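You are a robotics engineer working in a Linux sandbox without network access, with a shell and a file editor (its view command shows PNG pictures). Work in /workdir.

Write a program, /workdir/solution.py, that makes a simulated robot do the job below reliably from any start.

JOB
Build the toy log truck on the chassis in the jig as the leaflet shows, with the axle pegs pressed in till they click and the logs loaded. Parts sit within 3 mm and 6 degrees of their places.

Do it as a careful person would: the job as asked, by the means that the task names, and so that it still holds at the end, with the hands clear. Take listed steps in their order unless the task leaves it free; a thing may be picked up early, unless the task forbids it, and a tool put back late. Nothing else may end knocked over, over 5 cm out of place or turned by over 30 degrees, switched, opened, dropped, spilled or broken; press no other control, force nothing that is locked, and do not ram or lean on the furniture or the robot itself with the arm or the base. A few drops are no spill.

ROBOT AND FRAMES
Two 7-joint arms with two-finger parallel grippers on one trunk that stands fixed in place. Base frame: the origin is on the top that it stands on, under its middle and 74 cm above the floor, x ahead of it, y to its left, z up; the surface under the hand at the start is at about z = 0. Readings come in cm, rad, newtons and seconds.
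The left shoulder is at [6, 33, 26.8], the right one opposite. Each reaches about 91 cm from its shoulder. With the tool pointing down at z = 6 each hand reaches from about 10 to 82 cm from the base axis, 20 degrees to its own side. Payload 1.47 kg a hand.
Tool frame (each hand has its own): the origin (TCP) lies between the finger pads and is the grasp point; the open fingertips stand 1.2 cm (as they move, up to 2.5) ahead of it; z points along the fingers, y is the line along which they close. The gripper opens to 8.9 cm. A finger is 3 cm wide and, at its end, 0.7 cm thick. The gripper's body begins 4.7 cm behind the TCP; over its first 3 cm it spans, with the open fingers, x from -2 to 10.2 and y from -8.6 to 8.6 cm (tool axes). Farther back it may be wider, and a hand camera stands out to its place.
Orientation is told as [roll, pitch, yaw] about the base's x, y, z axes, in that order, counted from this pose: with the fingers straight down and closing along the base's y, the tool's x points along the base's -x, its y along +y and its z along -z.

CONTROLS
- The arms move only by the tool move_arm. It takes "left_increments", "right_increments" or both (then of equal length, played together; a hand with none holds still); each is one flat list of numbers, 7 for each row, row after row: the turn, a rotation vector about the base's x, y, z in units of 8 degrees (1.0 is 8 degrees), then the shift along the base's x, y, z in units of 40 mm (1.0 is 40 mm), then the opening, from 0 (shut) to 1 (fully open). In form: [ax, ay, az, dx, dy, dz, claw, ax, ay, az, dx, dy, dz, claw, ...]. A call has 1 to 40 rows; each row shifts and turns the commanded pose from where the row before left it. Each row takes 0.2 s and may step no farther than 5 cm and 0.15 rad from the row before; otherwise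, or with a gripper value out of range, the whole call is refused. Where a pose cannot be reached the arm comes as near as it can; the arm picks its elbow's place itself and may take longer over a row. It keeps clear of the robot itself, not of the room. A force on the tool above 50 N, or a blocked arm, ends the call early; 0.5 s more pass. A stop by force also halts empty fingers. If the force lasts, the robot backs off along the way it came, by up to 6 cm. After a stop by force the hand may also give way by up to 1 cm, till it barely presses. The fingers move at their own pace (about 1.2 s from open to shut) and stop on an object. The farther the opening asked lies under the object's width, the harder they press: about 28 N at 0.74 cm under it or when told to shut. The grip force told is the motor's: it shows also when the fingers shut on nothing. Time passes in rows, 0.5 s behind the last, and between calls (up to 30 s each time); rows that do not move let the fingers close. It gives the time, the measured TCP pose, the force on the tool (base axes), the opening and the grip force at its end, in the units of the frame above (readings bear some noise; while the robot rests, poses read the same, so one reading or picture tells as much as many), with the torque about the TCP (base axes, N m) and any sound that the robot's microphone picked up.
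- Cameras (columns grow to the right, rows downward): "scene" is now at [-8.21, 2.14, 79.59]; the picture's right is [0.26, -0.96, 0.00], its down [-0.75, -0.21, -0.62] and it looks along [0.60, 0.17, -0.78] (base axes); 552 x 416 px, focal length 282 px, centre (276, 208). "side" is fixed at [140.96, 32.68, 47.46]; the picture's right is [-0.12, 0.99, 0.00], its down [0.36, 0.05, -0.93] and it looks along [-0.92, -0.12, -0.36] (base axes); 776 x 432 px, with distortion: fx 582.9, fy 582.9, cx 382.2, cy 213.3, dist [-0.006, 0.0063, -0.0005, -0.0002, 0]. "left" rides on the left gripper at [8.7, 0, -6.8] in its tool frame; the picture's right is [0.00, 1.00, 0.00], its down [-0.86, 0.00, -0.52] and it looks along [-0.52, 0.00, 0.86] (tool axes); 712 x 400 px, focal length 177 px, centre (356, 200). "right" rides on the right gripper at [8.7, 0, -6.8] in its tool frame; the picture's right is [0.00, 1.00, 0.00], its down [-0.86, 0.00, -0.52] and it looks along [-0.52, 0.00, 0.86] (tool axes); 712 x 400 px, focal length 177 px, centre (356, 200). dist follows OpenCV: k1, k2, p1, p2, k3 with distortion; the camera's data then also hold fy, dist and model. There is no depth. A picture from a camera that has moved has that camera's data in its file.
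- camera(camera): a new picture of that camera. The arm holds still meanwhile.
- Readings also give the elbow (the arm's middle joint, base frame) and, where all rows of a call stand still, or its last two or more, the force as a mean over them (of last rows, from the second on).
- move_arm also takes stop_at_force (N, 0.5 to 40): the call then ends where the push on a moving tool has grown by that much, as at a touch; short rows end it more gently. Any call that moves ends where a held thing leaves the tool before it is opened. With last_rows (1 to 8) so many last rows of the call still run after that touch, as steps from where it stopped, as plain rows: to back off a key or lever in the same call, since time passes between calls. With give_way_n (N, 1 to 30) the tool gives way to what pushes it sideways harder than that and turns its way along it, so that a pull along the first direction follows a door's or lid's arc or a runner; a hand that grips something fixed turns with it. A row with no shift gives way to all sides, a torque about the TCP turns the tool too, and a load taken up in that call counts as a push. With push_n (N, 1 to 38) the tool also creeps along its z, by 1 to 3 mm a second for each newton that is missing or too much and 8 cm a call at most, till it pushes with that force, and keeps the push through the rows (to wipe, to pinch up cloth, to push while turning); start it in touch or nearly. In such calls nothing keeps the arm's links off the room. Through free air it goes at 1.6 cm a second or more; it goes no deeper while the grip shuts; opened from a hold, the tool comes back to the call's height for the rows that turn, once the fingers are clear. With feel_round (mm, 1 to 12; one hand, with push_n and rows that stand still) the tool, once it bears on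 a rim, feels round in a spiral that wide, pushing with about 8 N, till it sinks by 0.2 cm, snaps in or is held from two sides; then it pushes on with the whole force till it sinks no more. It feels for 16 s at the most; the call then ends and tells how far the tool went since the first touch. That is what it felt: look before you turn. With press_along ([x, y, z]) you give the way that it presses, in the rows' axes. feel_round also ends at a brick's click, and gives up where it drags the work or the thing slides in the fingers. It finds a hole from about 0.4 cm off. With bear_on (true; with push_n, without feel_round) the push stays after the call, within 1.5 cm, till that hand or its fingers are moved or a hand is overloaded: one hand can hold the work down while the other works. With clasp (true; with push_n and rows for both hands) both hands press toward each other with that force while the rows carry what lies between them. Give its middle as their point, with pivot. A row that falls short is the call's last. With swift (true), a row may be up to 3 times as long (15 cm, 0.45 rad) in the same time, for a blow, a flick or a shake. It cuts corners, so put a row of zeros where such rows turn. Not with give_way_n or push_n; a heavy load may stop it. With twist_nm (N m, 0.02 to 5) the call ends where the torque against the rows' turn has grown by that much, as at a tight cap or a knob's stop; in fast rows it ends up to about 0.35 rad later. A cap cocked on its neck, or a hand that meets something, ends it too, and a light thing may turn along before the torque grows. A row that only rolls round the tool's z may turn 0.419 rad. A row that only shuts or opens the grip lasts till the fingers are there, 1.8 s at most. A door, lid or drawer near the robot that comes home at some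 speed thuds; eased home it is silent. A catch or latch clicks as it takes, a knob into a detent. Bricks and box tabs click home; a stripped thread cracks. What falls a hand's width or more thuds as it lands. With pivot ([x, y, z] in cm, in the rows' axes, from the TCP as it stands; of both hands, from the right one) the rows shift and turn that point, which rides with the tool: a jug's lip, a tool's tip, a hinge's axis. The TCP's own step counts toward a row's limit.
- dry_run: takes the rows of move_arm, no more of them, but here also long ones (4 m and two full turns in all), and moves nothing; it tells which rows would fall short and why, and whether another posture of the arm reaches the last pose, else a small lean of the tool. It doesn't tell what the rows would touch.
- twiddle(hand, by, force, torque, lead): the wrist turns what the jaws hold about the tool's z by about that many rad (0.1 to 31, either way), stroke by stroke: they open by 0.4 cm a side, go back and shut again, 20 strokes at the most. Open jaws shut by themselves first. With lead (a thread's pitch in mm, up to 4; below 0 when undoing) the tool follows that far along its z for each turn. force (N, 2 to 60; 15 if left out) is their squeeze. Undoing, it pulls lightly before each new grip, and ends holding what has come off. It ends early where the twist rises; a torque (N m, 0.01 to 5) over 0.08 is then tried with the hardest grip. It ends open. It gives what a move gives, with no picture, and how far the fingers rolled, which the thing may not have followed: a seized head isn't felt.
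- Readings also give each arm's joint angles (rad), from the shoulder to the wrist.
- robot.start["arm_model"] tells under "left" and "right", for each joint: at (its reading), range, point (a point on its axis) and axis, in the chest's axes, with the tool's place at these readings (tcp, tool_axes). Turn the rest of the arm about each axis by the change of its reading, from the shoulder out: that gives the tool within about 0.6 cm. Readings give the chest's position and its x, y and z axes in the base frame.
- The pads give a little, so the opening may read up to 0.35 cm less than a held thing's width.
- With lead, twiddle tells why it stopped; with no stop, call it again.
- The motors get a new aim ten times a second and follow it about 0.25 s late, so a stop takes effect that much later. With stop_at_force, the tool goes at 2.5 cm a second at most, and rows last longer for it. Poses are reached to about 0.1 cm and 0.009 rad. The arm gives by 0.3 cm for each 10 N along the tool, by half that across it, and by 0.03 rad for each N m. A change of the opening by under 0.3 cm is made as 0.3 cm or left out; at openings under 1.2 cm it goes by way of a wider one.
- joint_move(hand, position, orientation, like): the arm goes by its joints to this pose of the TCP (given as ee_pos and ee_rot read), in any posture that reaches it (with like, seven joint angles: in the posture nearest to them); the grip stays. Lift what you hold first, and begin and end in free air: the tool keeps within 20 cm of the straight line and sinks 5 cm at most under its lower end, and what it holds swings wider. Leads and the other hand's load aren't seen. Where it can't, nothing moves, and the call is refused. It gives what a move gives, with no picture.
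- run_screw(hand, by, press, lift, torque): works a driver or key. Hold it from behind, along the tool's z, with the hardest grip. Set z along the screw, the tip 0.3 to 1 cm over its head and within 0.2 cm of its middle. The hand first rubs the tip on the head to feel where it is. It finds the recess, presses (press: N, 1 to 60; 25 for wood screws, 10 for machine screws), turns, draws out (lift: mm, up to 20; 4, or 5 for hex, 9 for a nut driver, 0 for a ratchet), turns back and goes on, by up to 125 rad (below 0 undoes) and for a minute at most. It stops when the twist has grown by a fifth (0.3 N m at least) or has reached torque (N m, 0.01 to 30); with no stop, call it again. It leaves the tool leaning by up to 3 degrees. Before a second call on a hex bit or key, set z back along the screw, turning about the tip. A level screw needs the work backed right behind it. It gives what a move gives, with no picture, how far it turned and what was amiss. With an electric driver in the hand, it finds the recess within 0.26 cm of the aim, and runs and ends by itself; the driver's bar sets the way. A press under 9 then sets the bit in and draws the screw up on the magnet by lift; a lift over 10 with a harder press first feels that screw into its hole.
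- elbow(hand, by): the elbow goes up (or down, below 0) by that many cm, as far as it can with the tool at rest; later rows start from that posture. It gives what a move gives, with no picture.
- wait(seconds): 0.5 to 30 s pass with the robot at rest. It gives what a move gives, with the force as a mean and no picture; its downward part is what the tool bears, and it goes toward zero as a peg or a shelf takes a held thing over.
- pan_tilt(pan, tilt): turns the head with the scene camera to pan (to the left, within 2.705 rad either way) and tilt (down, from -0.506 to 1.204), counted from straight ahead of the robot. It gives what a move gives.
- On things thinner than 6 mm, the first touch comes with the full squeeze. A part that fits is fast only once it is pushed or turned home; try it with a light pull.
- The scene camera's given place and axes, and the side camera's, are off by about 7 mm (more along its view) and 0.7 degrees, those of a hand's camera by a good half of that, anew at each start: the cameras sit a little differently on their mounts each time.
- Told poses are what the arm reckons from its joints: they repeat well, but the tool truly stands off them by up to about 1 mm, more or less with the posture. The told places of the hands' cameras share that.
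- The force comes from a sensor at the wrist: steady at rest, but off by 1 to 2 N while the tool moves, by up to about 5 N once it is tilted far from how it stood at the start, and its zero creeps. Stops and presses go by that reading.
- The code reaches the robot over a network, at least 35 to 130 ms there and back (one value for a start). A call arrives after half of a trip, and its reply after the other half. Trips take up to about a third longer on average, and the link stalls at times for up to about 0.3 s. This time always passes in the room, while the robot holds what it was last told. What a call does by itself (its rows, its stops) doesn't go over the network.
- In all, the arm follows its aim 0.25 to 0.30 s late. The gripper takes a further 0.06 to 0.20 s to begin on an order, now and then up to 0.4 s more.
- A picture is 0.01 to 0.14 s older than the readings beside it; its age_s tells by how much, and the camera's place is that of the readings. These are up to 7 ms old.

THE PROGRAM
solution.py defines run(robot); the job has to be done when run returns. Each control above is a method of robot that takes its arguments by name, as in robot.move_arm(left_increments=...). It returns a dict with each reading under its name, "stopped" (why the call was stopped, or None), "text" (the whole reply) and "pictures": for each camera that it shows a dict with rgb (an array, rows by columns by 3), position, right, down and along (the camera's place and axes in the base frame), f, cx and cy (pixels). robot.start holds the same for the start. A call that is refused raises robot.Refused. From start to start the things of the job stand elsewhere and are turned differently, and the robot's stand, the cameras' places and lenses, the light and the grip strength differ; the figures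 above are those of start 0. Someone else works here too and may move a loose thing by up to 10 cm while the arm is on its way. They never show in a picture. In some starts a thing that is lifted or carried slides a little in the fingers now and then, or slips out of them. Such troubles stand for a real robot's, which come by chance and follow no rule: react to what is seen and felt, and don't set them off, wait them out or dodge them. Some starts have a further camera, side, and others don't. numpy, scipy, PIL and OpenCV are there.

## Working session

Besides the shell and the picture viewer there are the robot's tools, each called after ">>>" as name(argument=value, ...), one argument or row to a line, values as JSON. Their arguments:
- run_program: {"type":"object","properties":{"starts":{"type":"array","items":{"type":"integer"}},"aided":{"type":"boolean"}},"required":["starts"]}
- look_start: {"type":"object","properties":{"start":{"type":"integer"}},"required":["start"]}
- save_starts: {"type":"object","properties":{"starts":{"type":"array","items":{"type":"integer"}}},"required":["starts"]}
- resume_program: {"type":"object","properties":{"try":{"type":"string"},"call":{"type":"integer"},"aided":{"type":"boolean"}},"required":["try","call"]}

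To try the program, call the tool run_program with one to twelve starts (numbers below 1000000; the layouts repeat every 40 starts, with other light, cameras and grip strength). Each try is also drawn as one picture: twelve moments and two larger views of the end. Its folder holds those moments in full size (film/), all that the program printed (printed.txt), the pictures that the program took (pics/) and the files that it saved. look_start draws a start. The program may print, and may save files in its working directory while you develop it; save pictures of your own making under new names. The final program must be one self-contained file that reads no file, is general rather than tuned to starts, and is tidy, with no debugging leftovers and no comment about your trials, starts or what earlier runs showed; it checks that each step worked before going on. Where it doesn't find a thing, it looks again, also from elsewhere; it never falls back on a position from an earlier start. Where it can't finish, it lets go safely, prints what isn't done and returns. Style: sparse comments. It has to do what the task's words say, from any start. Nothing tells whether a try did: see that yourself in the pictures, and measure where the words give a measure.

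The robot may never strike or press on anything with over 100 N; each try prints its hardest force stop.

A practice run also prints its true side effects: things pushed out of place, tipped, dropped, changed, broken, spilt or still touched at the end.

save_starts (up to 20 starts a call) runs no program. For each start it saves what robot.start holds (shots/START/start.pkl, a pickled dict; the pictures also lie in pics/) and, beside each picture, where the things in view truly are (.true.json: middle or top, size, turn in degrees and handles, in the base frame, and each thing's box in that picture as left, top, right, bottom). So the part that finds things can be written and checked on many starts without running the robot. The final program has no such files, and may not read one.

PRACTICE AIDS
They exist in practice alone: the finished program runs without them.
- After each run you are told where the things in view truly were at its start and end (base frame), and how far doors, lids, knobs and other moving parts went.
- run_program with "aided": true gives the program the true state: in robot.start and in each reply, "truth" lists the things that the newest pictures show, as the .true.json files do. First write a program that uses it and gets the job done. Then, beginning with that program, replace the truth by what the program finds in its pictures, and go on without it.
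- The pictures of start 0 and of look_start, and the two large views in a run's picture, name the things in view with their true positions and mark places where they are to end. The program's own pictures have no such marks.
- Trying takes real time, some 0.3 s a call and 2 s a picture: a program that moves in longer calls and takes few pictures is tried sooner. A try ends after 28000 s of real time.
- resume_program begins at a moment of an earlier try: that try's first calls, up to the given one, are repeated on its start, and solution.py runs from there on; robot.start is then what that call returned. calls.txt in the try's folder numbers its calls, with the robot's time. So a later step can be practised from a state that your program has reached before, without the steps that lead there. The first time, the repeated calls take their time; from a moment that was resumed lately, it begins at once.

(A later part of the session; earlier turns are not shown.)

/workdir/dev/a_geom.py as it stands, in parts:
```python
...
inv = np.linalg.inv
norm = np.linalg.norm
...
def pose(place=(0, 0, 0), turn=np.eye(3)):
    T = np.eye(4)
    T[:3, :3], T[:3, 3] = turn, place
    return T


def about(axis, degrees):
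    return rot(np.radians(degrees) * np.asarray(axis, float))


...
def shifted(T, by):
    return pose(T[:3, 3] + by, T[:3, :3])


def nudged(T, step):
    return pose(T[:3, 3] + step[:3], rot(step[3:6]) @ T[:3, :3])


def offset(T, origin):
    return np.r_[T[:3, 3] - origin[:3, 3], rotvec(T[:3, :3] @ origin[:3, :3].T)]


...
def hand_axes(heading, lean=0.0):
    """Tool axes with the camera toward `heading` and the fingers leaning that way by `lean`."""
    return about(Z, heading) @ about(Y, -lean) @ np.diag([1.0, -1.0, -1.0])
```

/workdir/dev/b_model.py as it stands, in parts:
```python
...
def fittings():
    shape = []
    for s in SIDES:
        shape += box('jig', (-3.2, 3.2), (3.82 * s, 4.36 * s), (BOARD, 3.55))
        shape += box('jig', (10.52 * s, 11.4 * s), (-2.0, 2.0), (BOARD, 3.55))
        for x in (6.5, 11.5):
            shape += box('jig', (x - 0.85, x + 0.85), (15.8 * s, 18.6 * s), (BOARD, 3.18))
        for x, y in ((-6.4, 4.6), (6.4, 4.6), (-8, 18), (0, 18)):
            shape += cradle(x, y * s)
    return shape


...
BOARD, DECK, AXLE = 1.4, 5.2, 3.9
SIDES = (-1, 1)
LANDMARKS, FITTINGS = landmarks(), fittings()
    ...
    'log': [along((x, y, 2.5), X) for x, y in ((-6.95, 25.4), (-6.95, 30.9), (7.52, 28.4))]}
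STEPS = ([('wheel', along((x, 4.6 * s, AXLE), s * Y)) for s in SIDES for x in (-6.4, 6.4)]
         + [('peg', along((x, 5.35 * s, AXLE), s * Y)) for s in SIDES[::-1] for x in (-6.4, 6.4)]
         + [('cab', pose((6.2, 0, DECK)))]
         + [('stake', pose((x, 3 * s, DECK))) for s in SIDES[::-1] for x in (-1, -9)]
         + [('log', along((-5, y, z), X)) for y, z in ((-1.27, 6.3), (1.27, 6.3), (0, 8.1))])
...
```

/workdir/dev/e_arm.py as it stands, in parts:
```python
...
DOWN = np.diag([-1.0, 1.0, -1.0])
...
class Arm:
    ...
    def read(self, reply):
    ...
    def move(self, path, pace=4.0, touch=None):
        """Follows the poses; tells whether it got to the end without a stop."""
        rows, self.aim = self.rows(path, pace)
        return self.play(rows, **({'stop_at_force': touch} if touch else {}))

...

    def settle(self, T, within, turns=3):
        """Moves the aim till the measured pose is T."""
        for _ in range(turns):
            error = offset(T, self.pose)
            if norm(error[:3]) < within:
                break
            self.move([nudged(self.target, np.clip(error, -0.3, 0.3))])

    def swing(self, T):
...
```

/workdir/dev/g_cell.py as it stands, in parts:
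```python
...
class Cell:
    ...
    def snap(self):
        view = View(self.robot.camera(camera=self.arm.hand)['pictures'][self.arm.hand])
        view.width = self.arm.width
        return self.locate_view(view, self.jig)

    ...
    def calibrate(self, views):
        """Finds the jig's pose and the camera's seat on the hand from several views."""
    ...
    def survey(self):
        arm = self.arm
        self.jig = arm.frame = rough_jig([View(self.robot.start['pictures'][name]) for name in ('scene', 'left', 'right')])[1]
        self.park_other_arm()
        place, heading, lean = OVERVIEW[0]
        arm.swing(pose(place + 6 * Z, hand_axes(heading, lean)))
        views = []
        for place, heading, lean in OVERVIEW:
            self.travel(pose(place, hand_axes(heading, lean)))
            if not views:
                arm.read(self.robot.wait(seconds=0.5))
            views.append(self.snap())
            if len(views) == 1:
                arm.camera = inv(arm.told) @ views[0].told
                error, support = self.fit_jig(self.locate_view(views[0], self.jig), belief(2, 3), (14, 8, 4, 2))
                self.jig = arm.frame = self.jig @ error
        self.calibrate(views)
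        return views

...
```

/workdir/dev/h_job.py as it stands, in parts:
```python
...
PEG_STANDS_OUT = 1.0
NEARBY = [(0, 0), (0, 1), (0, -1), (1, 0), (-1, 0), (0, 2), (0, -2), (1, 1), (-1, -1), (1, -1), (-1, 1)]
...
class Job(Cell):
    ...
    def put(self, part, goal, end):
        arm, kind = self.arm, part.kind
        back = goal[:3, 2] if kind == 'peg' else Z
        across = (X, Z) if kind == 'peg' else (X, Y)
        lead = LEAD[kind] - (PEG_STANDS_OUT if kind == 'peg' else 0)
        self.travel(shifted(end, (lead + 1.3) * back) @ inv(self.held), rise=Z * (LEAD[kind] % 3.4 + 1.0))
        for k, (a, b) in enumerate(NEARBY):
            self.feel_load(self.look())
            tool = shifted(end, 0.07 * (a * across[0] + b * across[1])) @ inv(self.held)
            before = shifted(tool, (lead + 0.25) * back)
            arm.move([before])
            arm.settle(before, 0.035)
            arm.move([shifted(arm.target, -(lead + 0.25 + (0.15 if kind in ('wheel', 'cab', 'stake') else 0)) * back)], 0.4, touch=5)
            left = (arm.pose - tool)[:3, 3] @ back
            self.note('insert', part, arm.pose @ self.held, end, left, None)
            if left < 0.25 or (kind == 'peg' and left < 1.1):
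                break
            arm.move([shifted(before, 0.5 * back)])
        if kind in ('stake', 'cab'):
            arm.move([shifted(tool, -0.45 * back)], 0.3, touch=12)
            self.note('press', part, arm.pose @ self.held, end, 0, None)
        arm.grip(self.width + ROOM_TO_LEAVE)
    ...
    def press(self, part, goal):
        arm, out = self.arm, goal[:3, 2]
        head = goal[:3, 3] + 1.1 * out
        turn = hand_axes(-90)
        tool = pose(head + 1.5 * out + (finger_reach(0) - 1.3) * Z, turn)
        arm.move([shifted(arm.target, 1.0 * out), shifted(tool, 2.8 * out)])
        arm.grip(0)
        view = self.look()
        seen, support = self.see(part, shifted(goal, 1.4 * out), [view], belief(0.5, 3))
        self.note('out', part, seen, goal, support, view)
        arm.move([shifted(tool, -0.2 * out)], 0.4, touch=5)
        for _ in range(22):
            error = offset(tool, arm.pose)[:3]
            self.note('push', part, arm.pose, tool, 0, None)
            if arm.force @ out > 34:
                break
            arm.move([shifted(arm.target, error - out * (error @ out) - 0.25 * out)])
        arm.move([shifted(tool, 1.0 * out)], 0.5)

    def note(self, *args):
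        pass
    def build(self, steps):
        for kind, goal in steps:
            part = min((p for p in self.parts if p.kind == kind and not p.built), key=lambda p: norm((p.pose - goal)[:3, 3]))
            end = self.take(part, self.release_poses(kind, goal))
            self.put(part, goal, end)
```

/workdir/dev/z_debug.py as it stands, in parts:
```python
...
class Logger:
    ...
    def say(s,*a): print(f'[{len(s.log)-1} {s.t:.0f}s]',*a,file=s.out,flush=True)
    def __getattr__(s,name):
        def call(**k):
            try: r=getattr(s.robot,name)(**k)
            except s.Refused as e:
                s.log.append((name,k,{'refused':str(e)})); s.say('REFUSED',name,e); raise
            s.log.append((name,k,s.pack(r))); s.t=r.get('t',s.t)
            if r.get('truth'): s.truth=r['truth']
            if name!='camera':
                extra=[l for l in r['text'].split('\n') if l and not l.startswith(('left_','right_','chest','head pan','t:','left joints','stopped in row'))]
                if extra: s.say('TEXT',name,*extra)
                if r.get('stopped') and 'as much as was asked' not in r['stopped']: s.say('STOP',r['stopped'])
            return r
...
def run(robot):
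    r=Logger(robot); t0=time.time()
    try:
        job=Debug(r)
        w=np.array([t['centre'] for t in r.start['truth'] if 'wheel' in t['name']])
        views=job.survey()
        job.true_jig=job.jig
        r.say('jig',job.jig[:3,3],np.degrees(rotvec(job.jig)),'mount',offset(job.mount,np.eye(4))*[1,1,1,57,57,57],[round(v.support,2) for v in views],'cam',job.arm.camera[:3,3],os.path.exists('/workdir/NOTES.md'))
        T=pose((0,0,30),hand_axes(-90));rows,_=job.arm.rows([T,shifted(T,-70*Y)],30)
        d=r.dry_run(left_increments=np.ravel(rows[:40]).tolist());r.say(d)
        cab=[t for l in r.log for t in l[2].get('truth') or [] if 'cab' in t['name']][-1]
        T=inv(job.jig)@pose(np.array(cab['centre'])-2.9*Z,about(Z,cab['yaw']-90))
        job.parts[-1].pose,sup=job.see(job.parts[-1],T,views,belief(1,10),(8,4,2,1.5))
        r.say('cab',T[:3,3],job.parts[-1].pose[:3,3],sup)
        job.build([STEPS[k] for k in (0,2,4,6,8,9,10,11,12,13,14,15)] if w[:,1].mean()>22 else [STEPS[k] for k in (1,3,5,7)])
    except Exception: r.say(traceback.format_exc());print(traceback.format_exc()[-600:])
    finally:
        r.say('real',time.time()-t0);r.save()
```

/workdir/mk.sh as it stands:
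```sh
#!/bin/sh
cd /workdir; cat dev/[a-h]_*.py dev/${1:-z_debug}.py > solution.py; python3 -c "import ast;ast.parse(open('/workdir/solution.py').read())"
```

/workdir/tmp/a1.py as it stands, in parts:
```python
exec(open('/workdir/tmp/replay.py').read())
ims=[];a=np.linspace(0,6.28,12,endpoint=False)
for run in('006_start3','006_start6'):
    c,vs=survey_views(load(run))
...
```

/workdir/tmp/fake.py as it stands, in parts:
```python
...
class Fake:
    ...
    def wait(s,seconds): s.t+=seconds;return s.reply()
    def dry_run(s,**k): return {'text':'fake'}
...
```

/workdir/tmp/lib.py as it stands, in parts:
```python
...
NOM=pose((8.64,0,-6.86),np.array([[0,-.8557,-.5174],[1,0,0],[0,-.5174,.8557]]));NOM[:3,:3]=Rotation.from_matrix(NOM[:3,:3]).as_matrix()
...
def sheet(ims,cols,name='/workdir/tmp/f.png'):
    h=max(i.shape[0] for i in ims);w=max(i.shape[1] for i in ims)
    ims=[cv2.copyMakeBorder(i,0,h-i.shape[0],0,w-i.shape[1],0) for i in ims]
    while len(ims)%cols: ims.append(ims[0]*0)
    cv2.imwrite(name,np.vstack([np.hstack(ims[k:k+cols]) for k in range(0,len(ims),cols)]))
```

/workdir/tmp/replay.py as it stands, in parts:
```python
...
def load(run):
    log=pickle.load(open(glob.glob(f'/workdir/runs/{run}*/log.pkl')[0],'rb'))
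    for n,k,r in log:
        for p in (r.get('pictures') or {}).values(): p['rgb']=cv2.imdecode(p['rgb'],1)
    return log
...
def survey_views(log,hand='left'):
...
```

View /workdir/tmp/f.png

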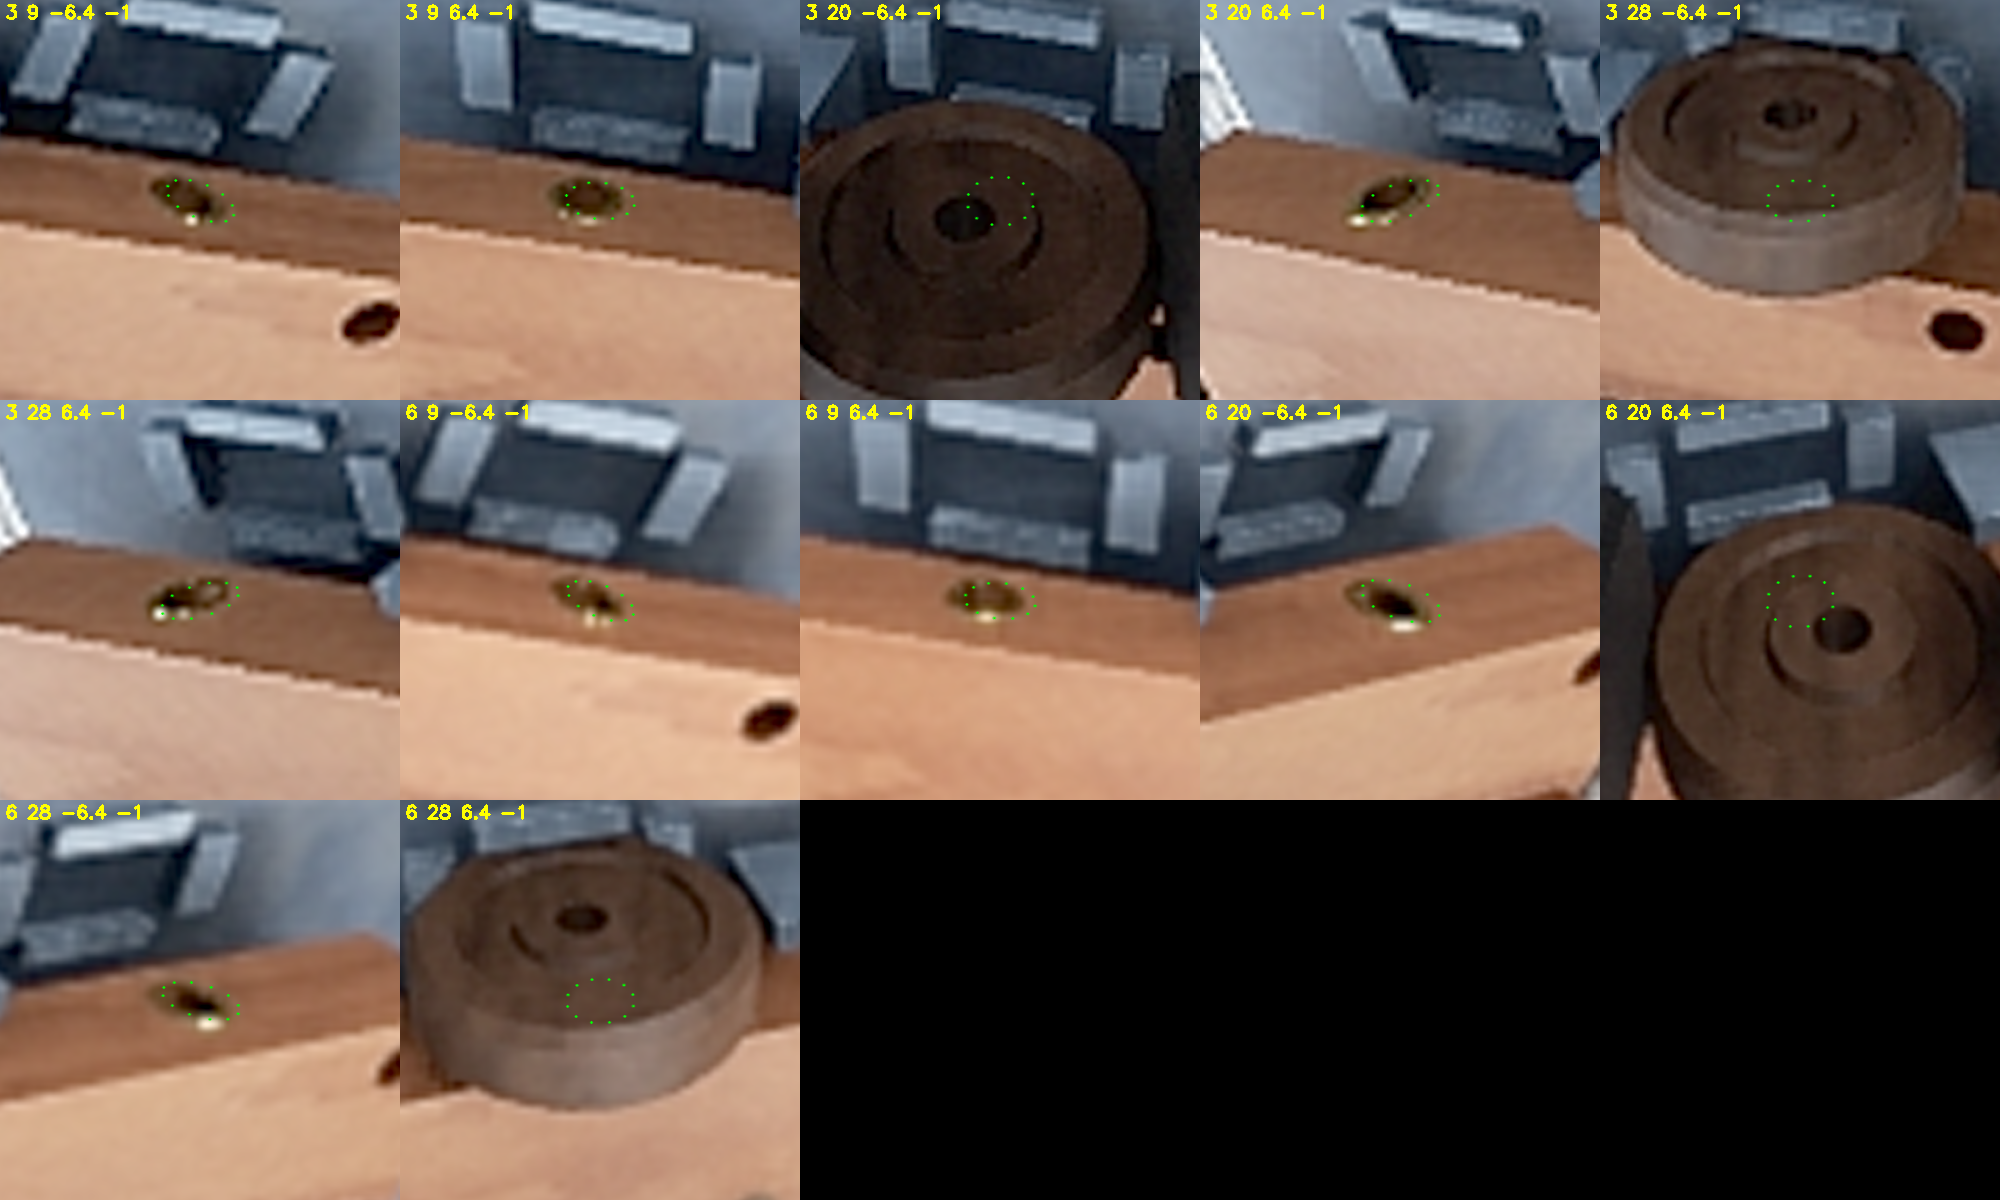

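```bash
cd /workdir; sed -i 's/for x, y in ((-6.4, 4.6), (6.4, 4.6), (-8, 18), (0, 18))/for x, y in ((AXLES[0], 4.6), (AXLES[1], 4.6), (-8, 18), (0, 18))/; s/for x in (-6.4, 6.4)\]/for x in AXLES]/; s/^SIDES = (-1, 1)/SIDES, AXLES = (-1, 1), (-6.2, 6.6)/' dev/b_model.py; grep -n AXLES dev/b_model.py
cat > tmp/a2.py <<'E'
exec(open('/workdir/tmp/replay.py').read())
R=about(Z,45)
for run in('006_start3','006_start6'):
    log=load(run);prev=None
    for i,(n,k,r) in enumerate(log[:75]):
        if 'left_ee_pos' not in r: continue
        p=np.array(r['left_ee_pos'])
        if n=='move_arm' and 'left_increments' in k and i>14:
            rows=np.reshape(k['left_increments'],(-1,7));d=rows[:,3:6].sum(0)*4
            print(i,len(rows),'cmd',(d@R).round(2),'got',((p-prev)@R).round(2),'diff',((p-prev-d)@R).round(2),'F',(np.array(r['left_force'])@R).round(1),'STOP' if r['stopped'] else '')
        prev=p
E
python3 tmp/a2.py | head -64
cat > tmp/a3.py <<'E'
exec(open('/workdir/tmp/replay.py').read())
ims=[]
for run,ids in(('006_start3',(43,47,54,68,92,101)),('006_start6',(45,50,64,89,117,124))):
    log=load(run)
    for i in ids:
        im=log[i][2]['pictures']['left']['rgb'][130:270,296:416,::-1]
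        im=cv2.resize(im,None,fx=2.8,fy=2.8,interpolation=cv2.INTER_CUBIC);im=(255*(im/255.)**.7).astype('u1');cv2.putText(im,f'{i}',(5,18),0,.6,(0,255,255),2);ims.append(im)
sheet(ims,6)
E
python3 tmp/a3.py
```

```text
65:        for x, y in ((AXLES[0], 4.6), (AXLES[1], 4.6), (-8, 18), (0, 18)):
79:SIDES, AXLES = (-1, 1), (-6.2, 6.6)
96:STEPS = ([('wheel', along((x, 4.6 * s, AXLE), s * Y)) for s in SIDES for x in AXLES]
97:         + [('peg', along((x, 5.35 * s, AXLE), s * Y)) for s in SIDES[::-1] for x in AXLES]
15 12 cmd [-8.45 -7.22 -7.34] got [-8.42 -7.16 -7.35] diff [ 0.03  0.06 -0.01] F [-0.2  0.1  0.1] 
17 2 cmd [-0.02 -0.02 -4.5 ] got [-0.01 -0.03 -4.53] diff [ 0.01 -0.01 -0.03] F [-0.2  0.1  0.2] 
18 1 cmd [0. 0. 0.] got [-0.03  0.03  0.04] diff [-0.03  0.03  0.04] F [-0.4  0.1  0.2] 
19 6 cmd [ 1.19 13.44  1.8 ] got [ 1.15 13.34  1.86] diff [-0.04 -0.1   0.06] F [-0.4  0.6 -0.1] 
21 1 cmd [ 0.05  0.03 -1.09] got [ 0.11  0.06 -1.1 ] diff [ 0.06  0.03 -0.01] F [-0.1  0.2  0.3] 
22 1 cmd [-0.06  0.03 -0.1 ] got [-0.08  0.08 -0.12] diff [-0.02  0.05 -0.02] F [-0.1 -1.1 -0.3] 
23 1 cmd [ 0.02 -0.05  0.02] got [ 0.01 -0.01 -0.01] diff [-0.01  0.04 -0.03] F [-0.4 -0.5 -0.2] 
24 1 cmd [ 0.01 -0.04  0.03] got [ 0.07 -0.06  0.07] diff [ 0.06 -0.02  0.04] F [-0.3  0.   0. ] 
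25 3 cmd [-0.   0.  -0.9] got [ 0.05 -0.05 -0.79] diff [ 0.05 -0.05  0.11] F [ 0.9 -0.1  2.4] 
26 1 cmd [0. 0. 0.] got [-0.13  0.06 -0.11] diff [-0.13  0.06 -0.11] F [-0.2 -0.1  0.5] 
27 2 cmd [-1.31 -0.01  4.83] got [-1.31  0.08  4.81] diff [ 0.    0.09 -0.02] F [0.5 0.2 0.1] 
29 8 cmd [ 0.13 25.05 -0.08] got [ 0.2  24.96 -0.06] diff [ 0.07 -0.09  0.02] F [0.1 0.1 0.2] 
31 2 cmd [ 0.05 -0.04 -4.55] got [-0.08 -0.04 -4.57] diff [-0.13 -0.01 -0.02] F [-0.1 -0.1  0.7] 
32 1 cmd [ 0.05 -0.04 -0.08] got [ 0.11 -0.04 -0.09] diff [ 0.06  0.   -0.01] F [0.1 0.2 0.2] 
33 1 cmd [0. 0. 0.] got [ 0.01 -0.01  0.01] diff [ 0.01 -0.01  0.01] F [0.2 0.1 0.5] 
34 8 cmd [  1.15 -13.37   1.84] got [  1.22 -13.45   1.76] diff [ 0.06 -0.08 -0.08] F [-0.4  0.9 -0.1] 
36 1 cmd [ 0.01  0.03 -1.04] got [-0.04  0.16 -0.97] diff [-0.05  0.13  0.07] F [ 0.3 -0.   0.1] 
37 1 cmd [-0.03 -0.08 -0.07] got [-0.04 -0.08 -0.08] diff [-0.01  0.   -0.01] F [-0.1 -0.1 -0.1] 
38 3 cmd [ 0.  -0.  -0.9] got [ 0.08 -0.06 -0.77] diff [ 0.08 -0.06  0.13] F [1.6 0.6 2.5] 
39 1 cmd [0. 0. 0.] got [-0.06  0.04 -0.1 ] diff [-0.06  0.04 -0.1 ] F [-0.4  0.1  0.2] 
40 2 cmd [-1.3   0.    4.83] got [-1.29  0.03  4.82] diff [ 0.01  0.03 -0.01] F [-0.1 -0.1 -0.2] 
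42 10 cmd [14.6  14.68 -0.93] got [14.57 14.67 -0.97] diff [-0.03 -0.02 -0.04] F [-0.4  0.5  0.3] 
44 2 cmd [ 0.02 -0.03 -4.49] got [ 0.01 -0.03 -4.51] diff [-0.01  0.01 -0.02] F [-0.4 -0.2  0.2] 
45 1 cmd [0. 0. 0.] got [ 0.01 -0.02  0.01] diff [ 0.01 -0.02  0.01] F [-0.4 -0.4  0.4] 
46 11 cmd [-12.9   -8.9    0.72] got [-12.89  -8.89   0.69] diff [ 0.01  0.01 -0.03] F [-0.4 -0.3  0.2] 
48 1 cmd [-0.   -1.02 -0.  ] got [-0.01 -1.    0.03] diff [-0.01  0.02  0.03] F [-0.2  0.4  0.8] 
49 1 cmd [-0.01 -0.08 -0.03] got [ 0.03 -0.03  0.  ] diff [0.04 0.05 0.03] F [-0.6  0.1  0.1] 
50 1 cmd [-0.04 -0.05 -0.03] got [-0.08 -0.12 -0.03] diff [-0.04 -0.07  0.  ] F [-0.4  0.2  0.2] 
51 1 cmd [ 0.04  0.07 -0.  ] got [0.06 0.11 0.03] diff [0.03 0.04 0.03] F [0.1 0.2 0. ] 
52 7 cmd [ 0.   -2.65  0.  ] got [-0.06 -0.55 -0.04] diff [-0.06  2.1  -0.04] F [-0.1  0.   0. ] STOP
53 1 cmd [0.03 1.02 0.01] got [0.07 1.06 0.  ] diff [ 0.04  0.04 -0.01] F [-0.4 -0.4  0. ] 
55 1 cmd [-0.01 -0.6   0.08] got [ 0.06 -0.63  0.11] diff [ 0.08 -0.03  0.03] F [-0.6  0.1 -0.2] 
56 1 cmd [-0.12 -0.01 -0.02] got [-0.19 -0.02 -0.02] diff [-0.08 -0.01  0.  ] F [-0.3  0.4  0. ] 
57 1 cmd [ 0.08  0.01 -0.  ] got [ 0.16  0.08 -0.02] diff [ 0.09  0.07 -0.02] F [-0.1  0.  -0.2] 
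58 1 cmd [-0.09 -0.07  0.02] got [-0.16 -0.08  0.  ] diff [-0.07 -0.02 -0.02] F [-0.2 -0.1  0.3] 
59 7 cmd [ 0.   -2.65 -0.  ] got [-0.04 -0.47  0.02] diff [-0.04  2.18  0.02] F [-0.4  0.5 -0.2] STOP
60 1 cmd [ 0.1   0.99 -0.  ] got [ 0.11  0.99 -0.01] diff [ 0.01 -0.   -0.01] F [-0.  -0.1  0. ] 
62 1 cmd [ 0.01 -0.55 -0.17] got [ 0.06 -0.57 -0.15] diff [ 0.06 -0.02  0.02] F [-0.1 -0.5  0. ] 
63 1 cmd [-0.07  0.02 -0.01] got [-0.06  0.08  0.01] diff [0.01 0.06 0.02] F [-0.1 -0.1  0. ] 
64 1 cmd [-0.01 -0.06 -0.02] got [-0.08 -0.08 -0.01] diff [-0.07 -0.02  0.01] F [-0.5  0.4  0.1] 
65 1 cmd [ 0.07  0.02 -0.01] got [ 0.12 -0.05  0.  ] diff [ 0.05 -0.07  0.01] F [-0.4  0.1  0.3] 
66 7 cmd [ 0.   -2.65  0.  ] got [-0.01 -0.44 -0.08] diff [-0.02  2.21 -0.08] F [ 0.2 -0.1 -0.4] STOP
67 1 cmd [-0.04  1.    0.07] got [-0.04  1.03  0.11] diff [0.   0.02 0.04] F [-0.4  0.1  0.1] 
69 1 cmd [ 0.06 -0.49  0.08] got [ 0.01 -0.52  0.08] diff [-0.05 -0.03 -0.  ] F [ 0.1 -0.  -0.3] 
70 1 cmd [ 0.05  0.01 -0.03] got [ 0.11 -0.02 -0.01] diff [ 0.06 -0.03  0.02] F [ 0.3 -0.4 -0.3] 
71 1 cmd [-0.06  0.03 -0.02] got [-0.1   0.04 -0.01] diff [-0.04  0.01  0.01] F [ 0.4 -0.2  0. ] 
72 1 cmd [ 0.04 -0.01 -0.01] got [ 0.11  0.02 -0.03] diff [ 0.07  0.03 -0.02] F [ 0.   0.  -0.2] 
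73 7 cmd [ 0.   -2.65 -0.  ] got [-0.06 -1.46 -0.08] diff [-0.07  1.19 -0.08] F [ 0.1 -0.   0. ] STOP
74 1 cmd [-0.    1.93  0.1 ] got [0.02 1.9  0.16] diff [ 0.03 -0.03  0.06] F [-0.3  0.3  0. ] 
15 11 cmd [-0.18 -7.39 -8.68] got [-0.15 -7.4  -8.68] diff [ 0.03 -0.02  0.  ] F [ 0.1 -0.2  0.2] 
17 2 cmd [ 0.01 -0.02 -4.5 ] got [ 0.03  0.01 -4.46] diff [0.01 0.04 0.04] F [0.1 0.1 0. ] 
18 1 cmd [0. 0. 0.] got [ 0.01 -0.01  0.  ] diff [ 0.01 -0.01  0.  ] F [0.1 0.2 0.1] 
19 7 cmd [ 6.8  13.48  1.76] got [ 6.7  13.53  1.78] diff [-0.09  0.06  0.02] F [-0.5 -1.5 -0.8] 
21 1 cmd [ 0.05  0.02 -1.02] got [ 0.14 -0.07 -1.05] diff [ 0.09 -0.09 -0.03] F [-0.5 -0.8 -0.7] 
22 1 cmd [ 0.   -0.05  0.03] got [-0.06  0.02  0.1 ] diff [-0.07  0.07  0.07] F [-0.3 -0.7 -0.8] 
23 1 cmd [ 0.07 -0.07 -0.07] got [ 0.11 -0.02 -0.15] diff [ 0.04  0.05 -0.08] F [-0.4 -0.8 -0.5] 
24 1 cmd [-0.04 -0.05  0.08] got [-0.04 -0.14  0.12] diff [-0.   -0.09  0.04] F [-0.4 -0.8 -0.8] 
25 3 cmd [ 0.   0.  -0.9] got [ 0.06  0.04 -0.77] diff [0.06 0.04 0.13] F [ 0.7 -0.3  2. ] 
26 1 cmd [0. 0. 0.] got [-0.12  0.04 -0.13] diff [-0.12  0.04 -0.13] F [-0.2 -0.6 -0.4] 
27 2 cmd [ 1.3  -0.01  4.83] got [ 1.33 -0.01  4.81] diff [ 0.03 -0.   -0.02] F [-0.5 -0.8 -0.8] 
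29 10 cmd [-8.15 25.12 -0.14] got [-8.15 25.05 -0.14] diff [-0.   -0.07  0.  ] F [ 0.1 -0.2  0. ] 
31 2 cmd [ 0.02 -0.   -4.52] got [ 0.06  0.04 -4.55] diff [ 0.05  0.04 -0.03] F [-0.1 -0.1  0.3] 
32 1 cmd [ 0.03 -0.13  0.04] got [-0.05 -0.12  0.01] diff [-0.07  0.01 -0.03] F [ 0.1 -0.4 -0.4] 
33 1 cmd [0. 0. 0.] got [ 0.05 -0.02  0.11] diff [ 0.05 -0.02  0.11] F [ 0.1 -0.2  0.5] Exception ignored on flushing sys.stdout:
BrokenPipeError: [Errno 32] Broken pipe
```

View /workdir/tmp/f.png

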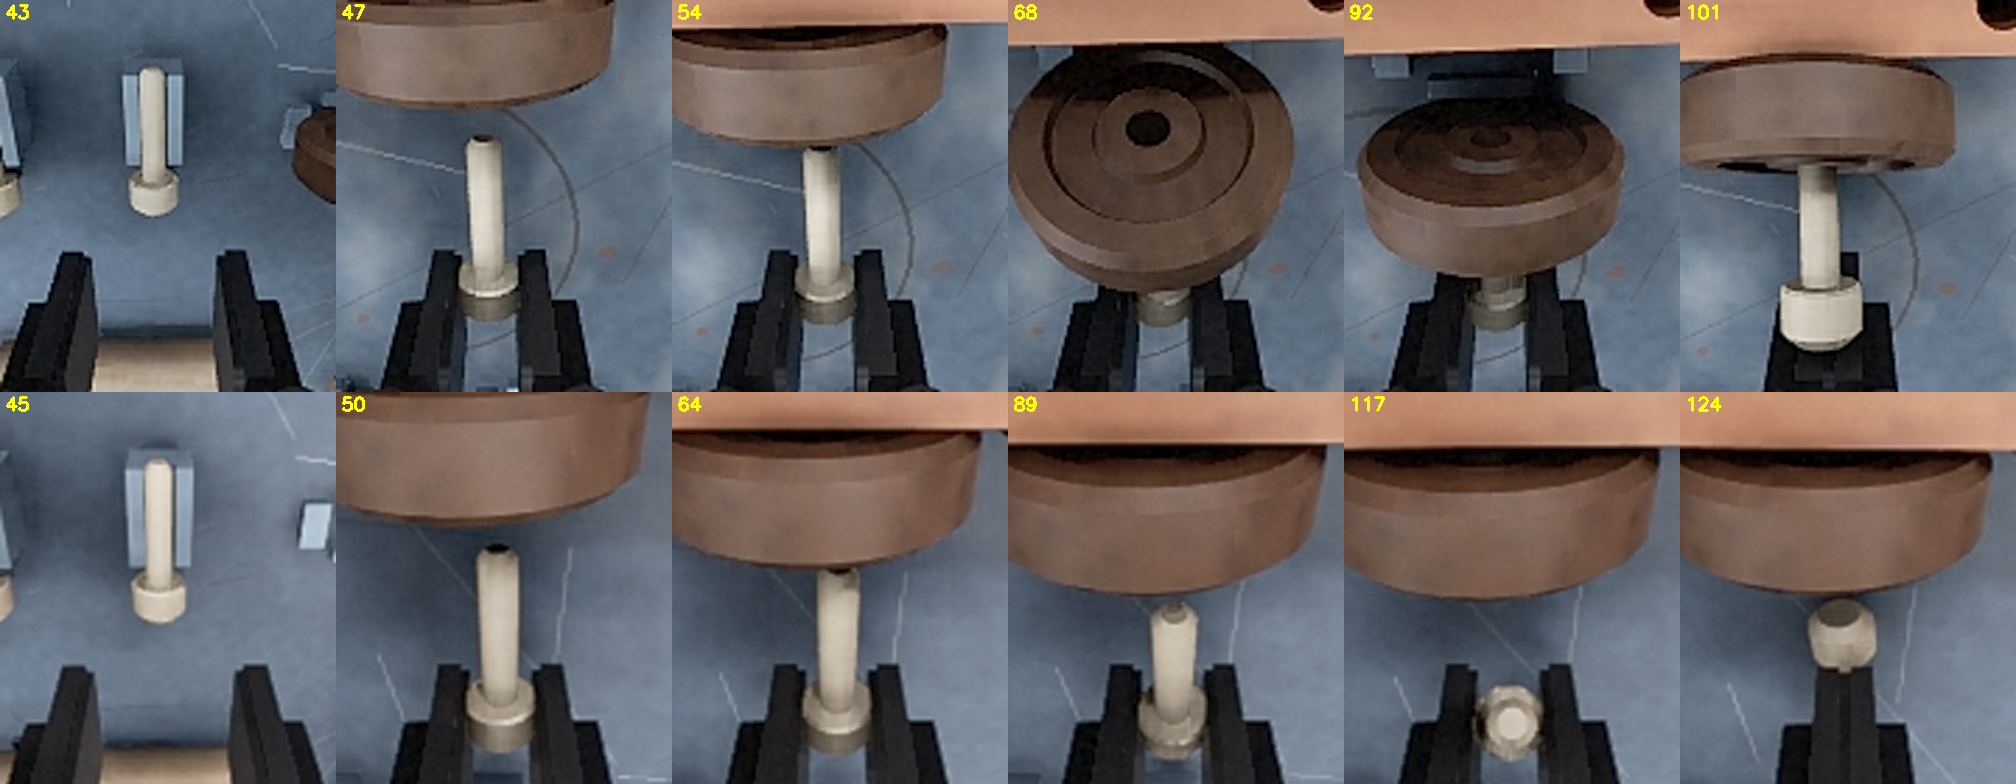

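```bash
cd /workdir; cat > tmp/a4.py <<'E'
exec(open('/workdir/tmp/replay.py').read())
R=about(Z,45)
for run in('006_start3','006_start6'):
    log=load(run);c,vs=survey_views(log)
    A=[];B=[];C=[];aim=None;D=[]
    for i,(n,k,r) in enumerate(log):
        if 'left_ee_pos' in r: told=pose(r['left_ee_pos'],Rotation.from_euler('xyz',r['left_ee_rot']).as_matrix()@DOWN);q=r['left_joint angles']
        if n=='joint_move': aim=pose(k['position'],Rotation.from_euler('xyz',k['orientation']).as_matrix()@DOWN)
        if n=='move_arm' and 'left_increments' in k:
            for row in np.reshape(k['left_increments'],(-1,7)): aim=nudged(aim,np.r_[row[3:6]*4,row[:3]*np.radians(8)])
            if r['stopped']: aim=told
        if i in vs and i<96:
            v=vs[i];tool=v.told@inv(NOM);seen=c.jig@v.eye@inv(c.mount)@inv(NOM)
            f=lambda a,b:np.r_[offset(a,b)[:3]@R,offset(a,b)[3:]@R*57.3]
            A.append(f(told,tool));B.append(f(tool,aim));C.append(f(told,aim));D.append(f(seen,tool))
            if run[-1]=='3':print(i,'read-pic',A[-1].round(2),'pic-aim',B[-1].round(2),'seen-pic',D[-1][:3].round(2),log[i][2]['pictures']['left'].get('age_s'))
    for nm,a in(('read-pic',A),('pic-aim',B),('read-aim',C),('seen-pic',D)): print(nm,np.mean(a,0),np.std(a,0))
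print([log[i][2]['left_joint angles'] for i in (21,22,23,24)])
E
python3 tmp/a4.py
```

```text
5 read-pic [ 0.03  0.   -0.07  0.   -0.    0.01] pic-aim [-0.06  0.01  0.09  0.02  0.11 -0.19] seen-pic [-0.    0.01 -0.02] 0.027
7 read-pic [-0.01 -0.04 -0.08  0.03  0.04  0.16] pic-aim [ 0.05  0.04  0.07  0.07 -0.04 -0.13] seen-pic [-0.01 -0.01  0.01] 0.027
9 read-pic [ 0.08 -0.08  0.   -0.03 -0.05  0.12] pic-aim [-0.06  0.1   0.06  0.08 -0.03  0.02] seen-pic [ 0.02 -0.01  0.01] 0.04
11 read-pic [ 0.02 -0.03  0.   -0.16 -0.06  0.15] pic-aim [ 0.05  0.11  0.05 -0.02  0.05 -0.13] seen-pic [-0.01  0.01  0.03] 0.027
13 read-pic [ 0.02 -0.   -0.05 -0.03  0.07  0.04] pic-aim [ 0.02 -0.03  0.1   0.13 -0.01 -0.2 ] seen-pic [ 0.   -0.03  0.02] 0.027
16 read-pic [ 0.02 -0.03 -0.09  0.06  0.05  0.05] pic-aim [ 0.05  0.05  0.14 -0.06 -0.09  0.02] seen-pic [ 0.01  0.02 -0.01] 0.047
20 read-pic [ 0.02  0.01 -0.06  0.04 -0.01  0.04] pic-aim [-0.02 -0.07  0.17  0.25  0.04  0.01] seen-pic [-0.02 -0.03  0.02] 0.021
28 read-pic [ 0.01  0.02 -0.08 -0.03  0.03  0.08] pic-aim [ 0.    0.11  0.16  0.13 -0.15 -0.23] seen-pic [-0.03 -0.04  0.02] 0.044
30 read-pic [ 0.03 -0.02 -0.01 -0.08 -0.03  0.08] pic-aim [ 0.06  0.06  0.12  0.04 -0.15 -0.01] seen-pic [-0.07 -0.01  0.05] 0.049
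35 read-pic [ 0.   -0.02 -0.11 -0.03  0.    0.1 ] pic-aim [ 0.08 -0.03  0.11 -0.33 -0.01 -0.19] seen-pic [-0.05 -0.01  0.  ] 0.049
41 read-pic [-0.   -0.03 -0.06 -0.05  0.02  0.04] pic-aim [ 0.05  0.11  0.14  0.22  0.16 -0.2 ] seen-pic [-0.05 -0.02  0.03] 0.032
43 read-pic [ 0.02 -0.01 -0.09 -0.   -0.01  0.08] pic-aim [-0.01  0.07  0.13  0.02 -0.   -0.22] seen-pic [-0.07  0.01  0.02] 0.029
47 read-pic [ 0.01 -0.05 -0.08  0.05  0.01  0.01] pic-aim [ 0.02  0.11  0.08 -0.16  0.03 -0.13] seen-pic [-0.06 -0.02  0.05] 0.044
54 read-pic [ 0.04 -0.04 -0.06  0.03 -0.02  0.09] pic-aim [-0.    0.08  0.05 -0.26  0.08  0.  ] seen-pic [-0.01  0.02  0.04] 0.027
61 read-pic [ 0.   -0.04 -0.06 -0.02 -0.01  0.11] pic-aim [ 0.01  0.03  0.05 -0.04  0.11 -0.28] seen-pic [-0.01  0.03  0.06] 0.033
68 read-pic [ 0.05 -0.04 -0.04  0.01 -0.    0.06] pic-aim [-0.04  0.06  0.08 -0.17  0.06  0.21] seen-pic [-0.    0.02  0.04] 0.036
75 read-pic [ 0.04 -0.05 -0.06 -0.08 -0.08  0.04] pic-aim [-0.01  0.03  0.12  0.18 -0.19  0.  ] seen-pic [0.01 0.02 0.05] 0.02
82 read-pic [ 0.    0.01 -0.07  0.07  0.04  0.11] pic-aim [-0.07 -0.    0.09  0.06  0.08 -0.28] seen-pic [-0.01  0.03  0.05] 0.04
87 read-pic [ 0.02 -0.04 -0.04 -0.06  0.02  0.09] pic-aim [-0.06  0.08  0.06 -0.24  0.12  0.23] seen-pic [-0.    0.03  0.06] 0.02
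92 read-pic [ 0.03 -0.03 -0.06  0.02 -0.01  0.12] pic-aim [-0.02  0.01  0.01  0.16  0.17 -0.28] seen-pic [-0.    0.04  0.06] 0.023
read-pic [ 0.022 -0.025 -0.058 -0.013 -0.     0.079] [0.019 0.024 0.029 0.054 0.037 0.041]
pic-aim [ 0.001  0.046  0.095  0.005  0.017 -0.098] [0.043 0.052 0.04  0.16  0.1   0.149]
read-aim [ 0.023  0.021  0.037 -0.008  0.017 -0.019] [0.037 0.047 0.04  0.165 0.11  0.149]
seen-pic [-0.018  0.003  0.03   0.001  0.067 -0.006] [0.027 0.023 0.023 0.027 0.079 0.022]
read-pic [ 0.022  0.027 -0.029 -0.012  0.026  0.078] [0.024 0.019 0.024 0.038 0.038 0.039]
pic-aim [-0.084  0.04   0.028 -0.073 -0.039 -0.139] [0.044 0.066 0.041 0.176 0.133 0.14 ]
read-aim [-0.063  0.068 -0.001 -0.085 -0.013 -0.061] [0.04  0.065 0.041 0.175 0.128 0.139]
seen-pic [ 0.007 -0.002 -0.017 -0.015 -0.043 -0.049] [0.021 0.02  0.024 0.043 0.064 0.046]
[[-0.52, 0.904, 0.873, 1.529, -0.483, 1.161, -0.37], [-0.529, 0.901, 0.878, 1.536, -0.48, 1.154, -0.374], [-0.518, 0.906, 0.871, 1.525, -0.483, 1.162, -0.37], [-0.517, 0.906, 0.871, 1.522, -0.482, 1.164, -0.37]]
```

```bash
cd /workdir; python3 - <<'E'
s=open('dev/e_arm.py').read()
s=s.replace('''    def settle(self, T, within, turns=3):
        """Moves the aim till the measured pose is T."""
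        for _ in range(turns):
            error = offset(T, self.pose)
            if norm(error[:3]) < within:
                break
            self.move([nudged(self.target, np.clip(error, -0.3, 0.3))])
''','''    def settle(self, T, within, turns=2):
        """Moves the aim till the measured place is that of T, within so much along each axis."""
        for _ in range(turns):
            error = offset(T, self.pose)[:3]
            if (np.abs(error) < within).all():
                break
            self.move([shifted(self.target, np.clip(0.8 * error, -0.3, 0.3))])
''')
open('dev/e_arm.py','w').write(s)
s=open('dev/g_cell.py').read()
s=s.replace('''            if not views:
                arm.read(self.robot.wait(seconds=0.5))
            views.append(self.snap())
            if len(views) == 1:
                arm.camera = inv(arm.told) @ views[0].told
''','''            views.append(self.snap())
            seats.append(offset(inv(arm.told) @ views[-1].told, arm.camera))
            if len(views) == 1:
''').replace("        views = []\n","        views, seats = [], []\n").replace("        self.calibrate(views)\n","        arm.camera = nudged(arm.camera, np.median(seats, 0))\n        self.calibrate(views)\n")
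open('dev/g_cell.py','w').write(s)
s=open('dev/h_job.py').read()
s=s.replace("for k, (a, b) in enumerate(NEARBY):","for k, (a, b) in enumerate(NEARBY[:3]):")
s=s.replace("arm.settle(before, 0.035)","arm.settle(before, {'wheel': (0.15, 0.05, 0.15), 'peg': (0.07, 0.2, 0.07), 'log': 0.2}.get(kind, (0.08, 0.08, 0.2)))")
s=s.replace("* back)], 0.4, touch=5)\n            left","* back)], 0.25, touch=5)\n            left")
s=s.replace("""            if arm.force @ out > 34:
                break
            arm.move([shifted(arm.target, error - out * (error @ out) - 0.25 * out)])""","""            if norm(arm.force) > 30 or error @ out > 0.35:
                break
            arm.move([shifted(arm.target, 0.7 * (error - out * (error @ out)) - 0.15 * out)])""")
s=s.replace("for _ in range(22):","for _ in range(30):")
s=s.replace("        arm.move([shifted(tool, -0.2 * out)], 0.4, touch=5)\n","        arm.move([shifted(tool, (PEG_STANDS_OUT + 0.5) * out)], 0.4, touch=5)\n")
s=s.replace("        arm.move([shifted(tool, 1.0 * out)], 0.5)\n","        arm.move([shifted(tool, 1.0 * out)], 0.5)\n        arm.opening = 3.0\n")
open('dev/h_job.py','w').write(s)
s=open('dev/z_debug.py').read()
s=s.replace("""        T=pose((0,0,30),hand_axes(-90));rows,_=job.arm.rows([T,shifted(T,-70*Y)],30)
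        d=r.dry_run(left_increments=np.ravel(rows[:40]).tolist());r.say(d)
""","")
s=s.replace("job.build([STEPS[k] for k in (0,2,4,6,8,9,10,11,12,13,14,15)] if w[:,1].mean()>22 else [STEPS[k] for k in (1,3,5,7)])",
"job.build(STEPS[8:] if w[:,1].mean()>22 else [STEPS[k] for k in (1,3,5,7,0,2,4,6)])")
s=s.replace("if extra: s.say","extra=[l for l in extra if not l.startswith(('stops so far','right joints'))]\n                if extra: s.say")
s=s.replace("print(traceback.format_exc()[-600:])","print(traceback.format_exc()[-200:])")
open('dev/z_debug.py','w').write(s)
E
./mk.sh; python3 tmp/fake.py 6; tail -3 /tmp/fake/notes.txt | cut -c1-200
```

```text
(kind, goal))
  File "/workdir/solution.py", line 850, in take
    grip, width, start, end = self.plan(part, options)
    ^^^^^^^^^^^^^^^^^^^^^^^
TypeError: cannot unpack non-iterable NoneType object

TypeError: cannot unpack non-iterable NoneType object

[63 83s] real 6.401047945022583
```

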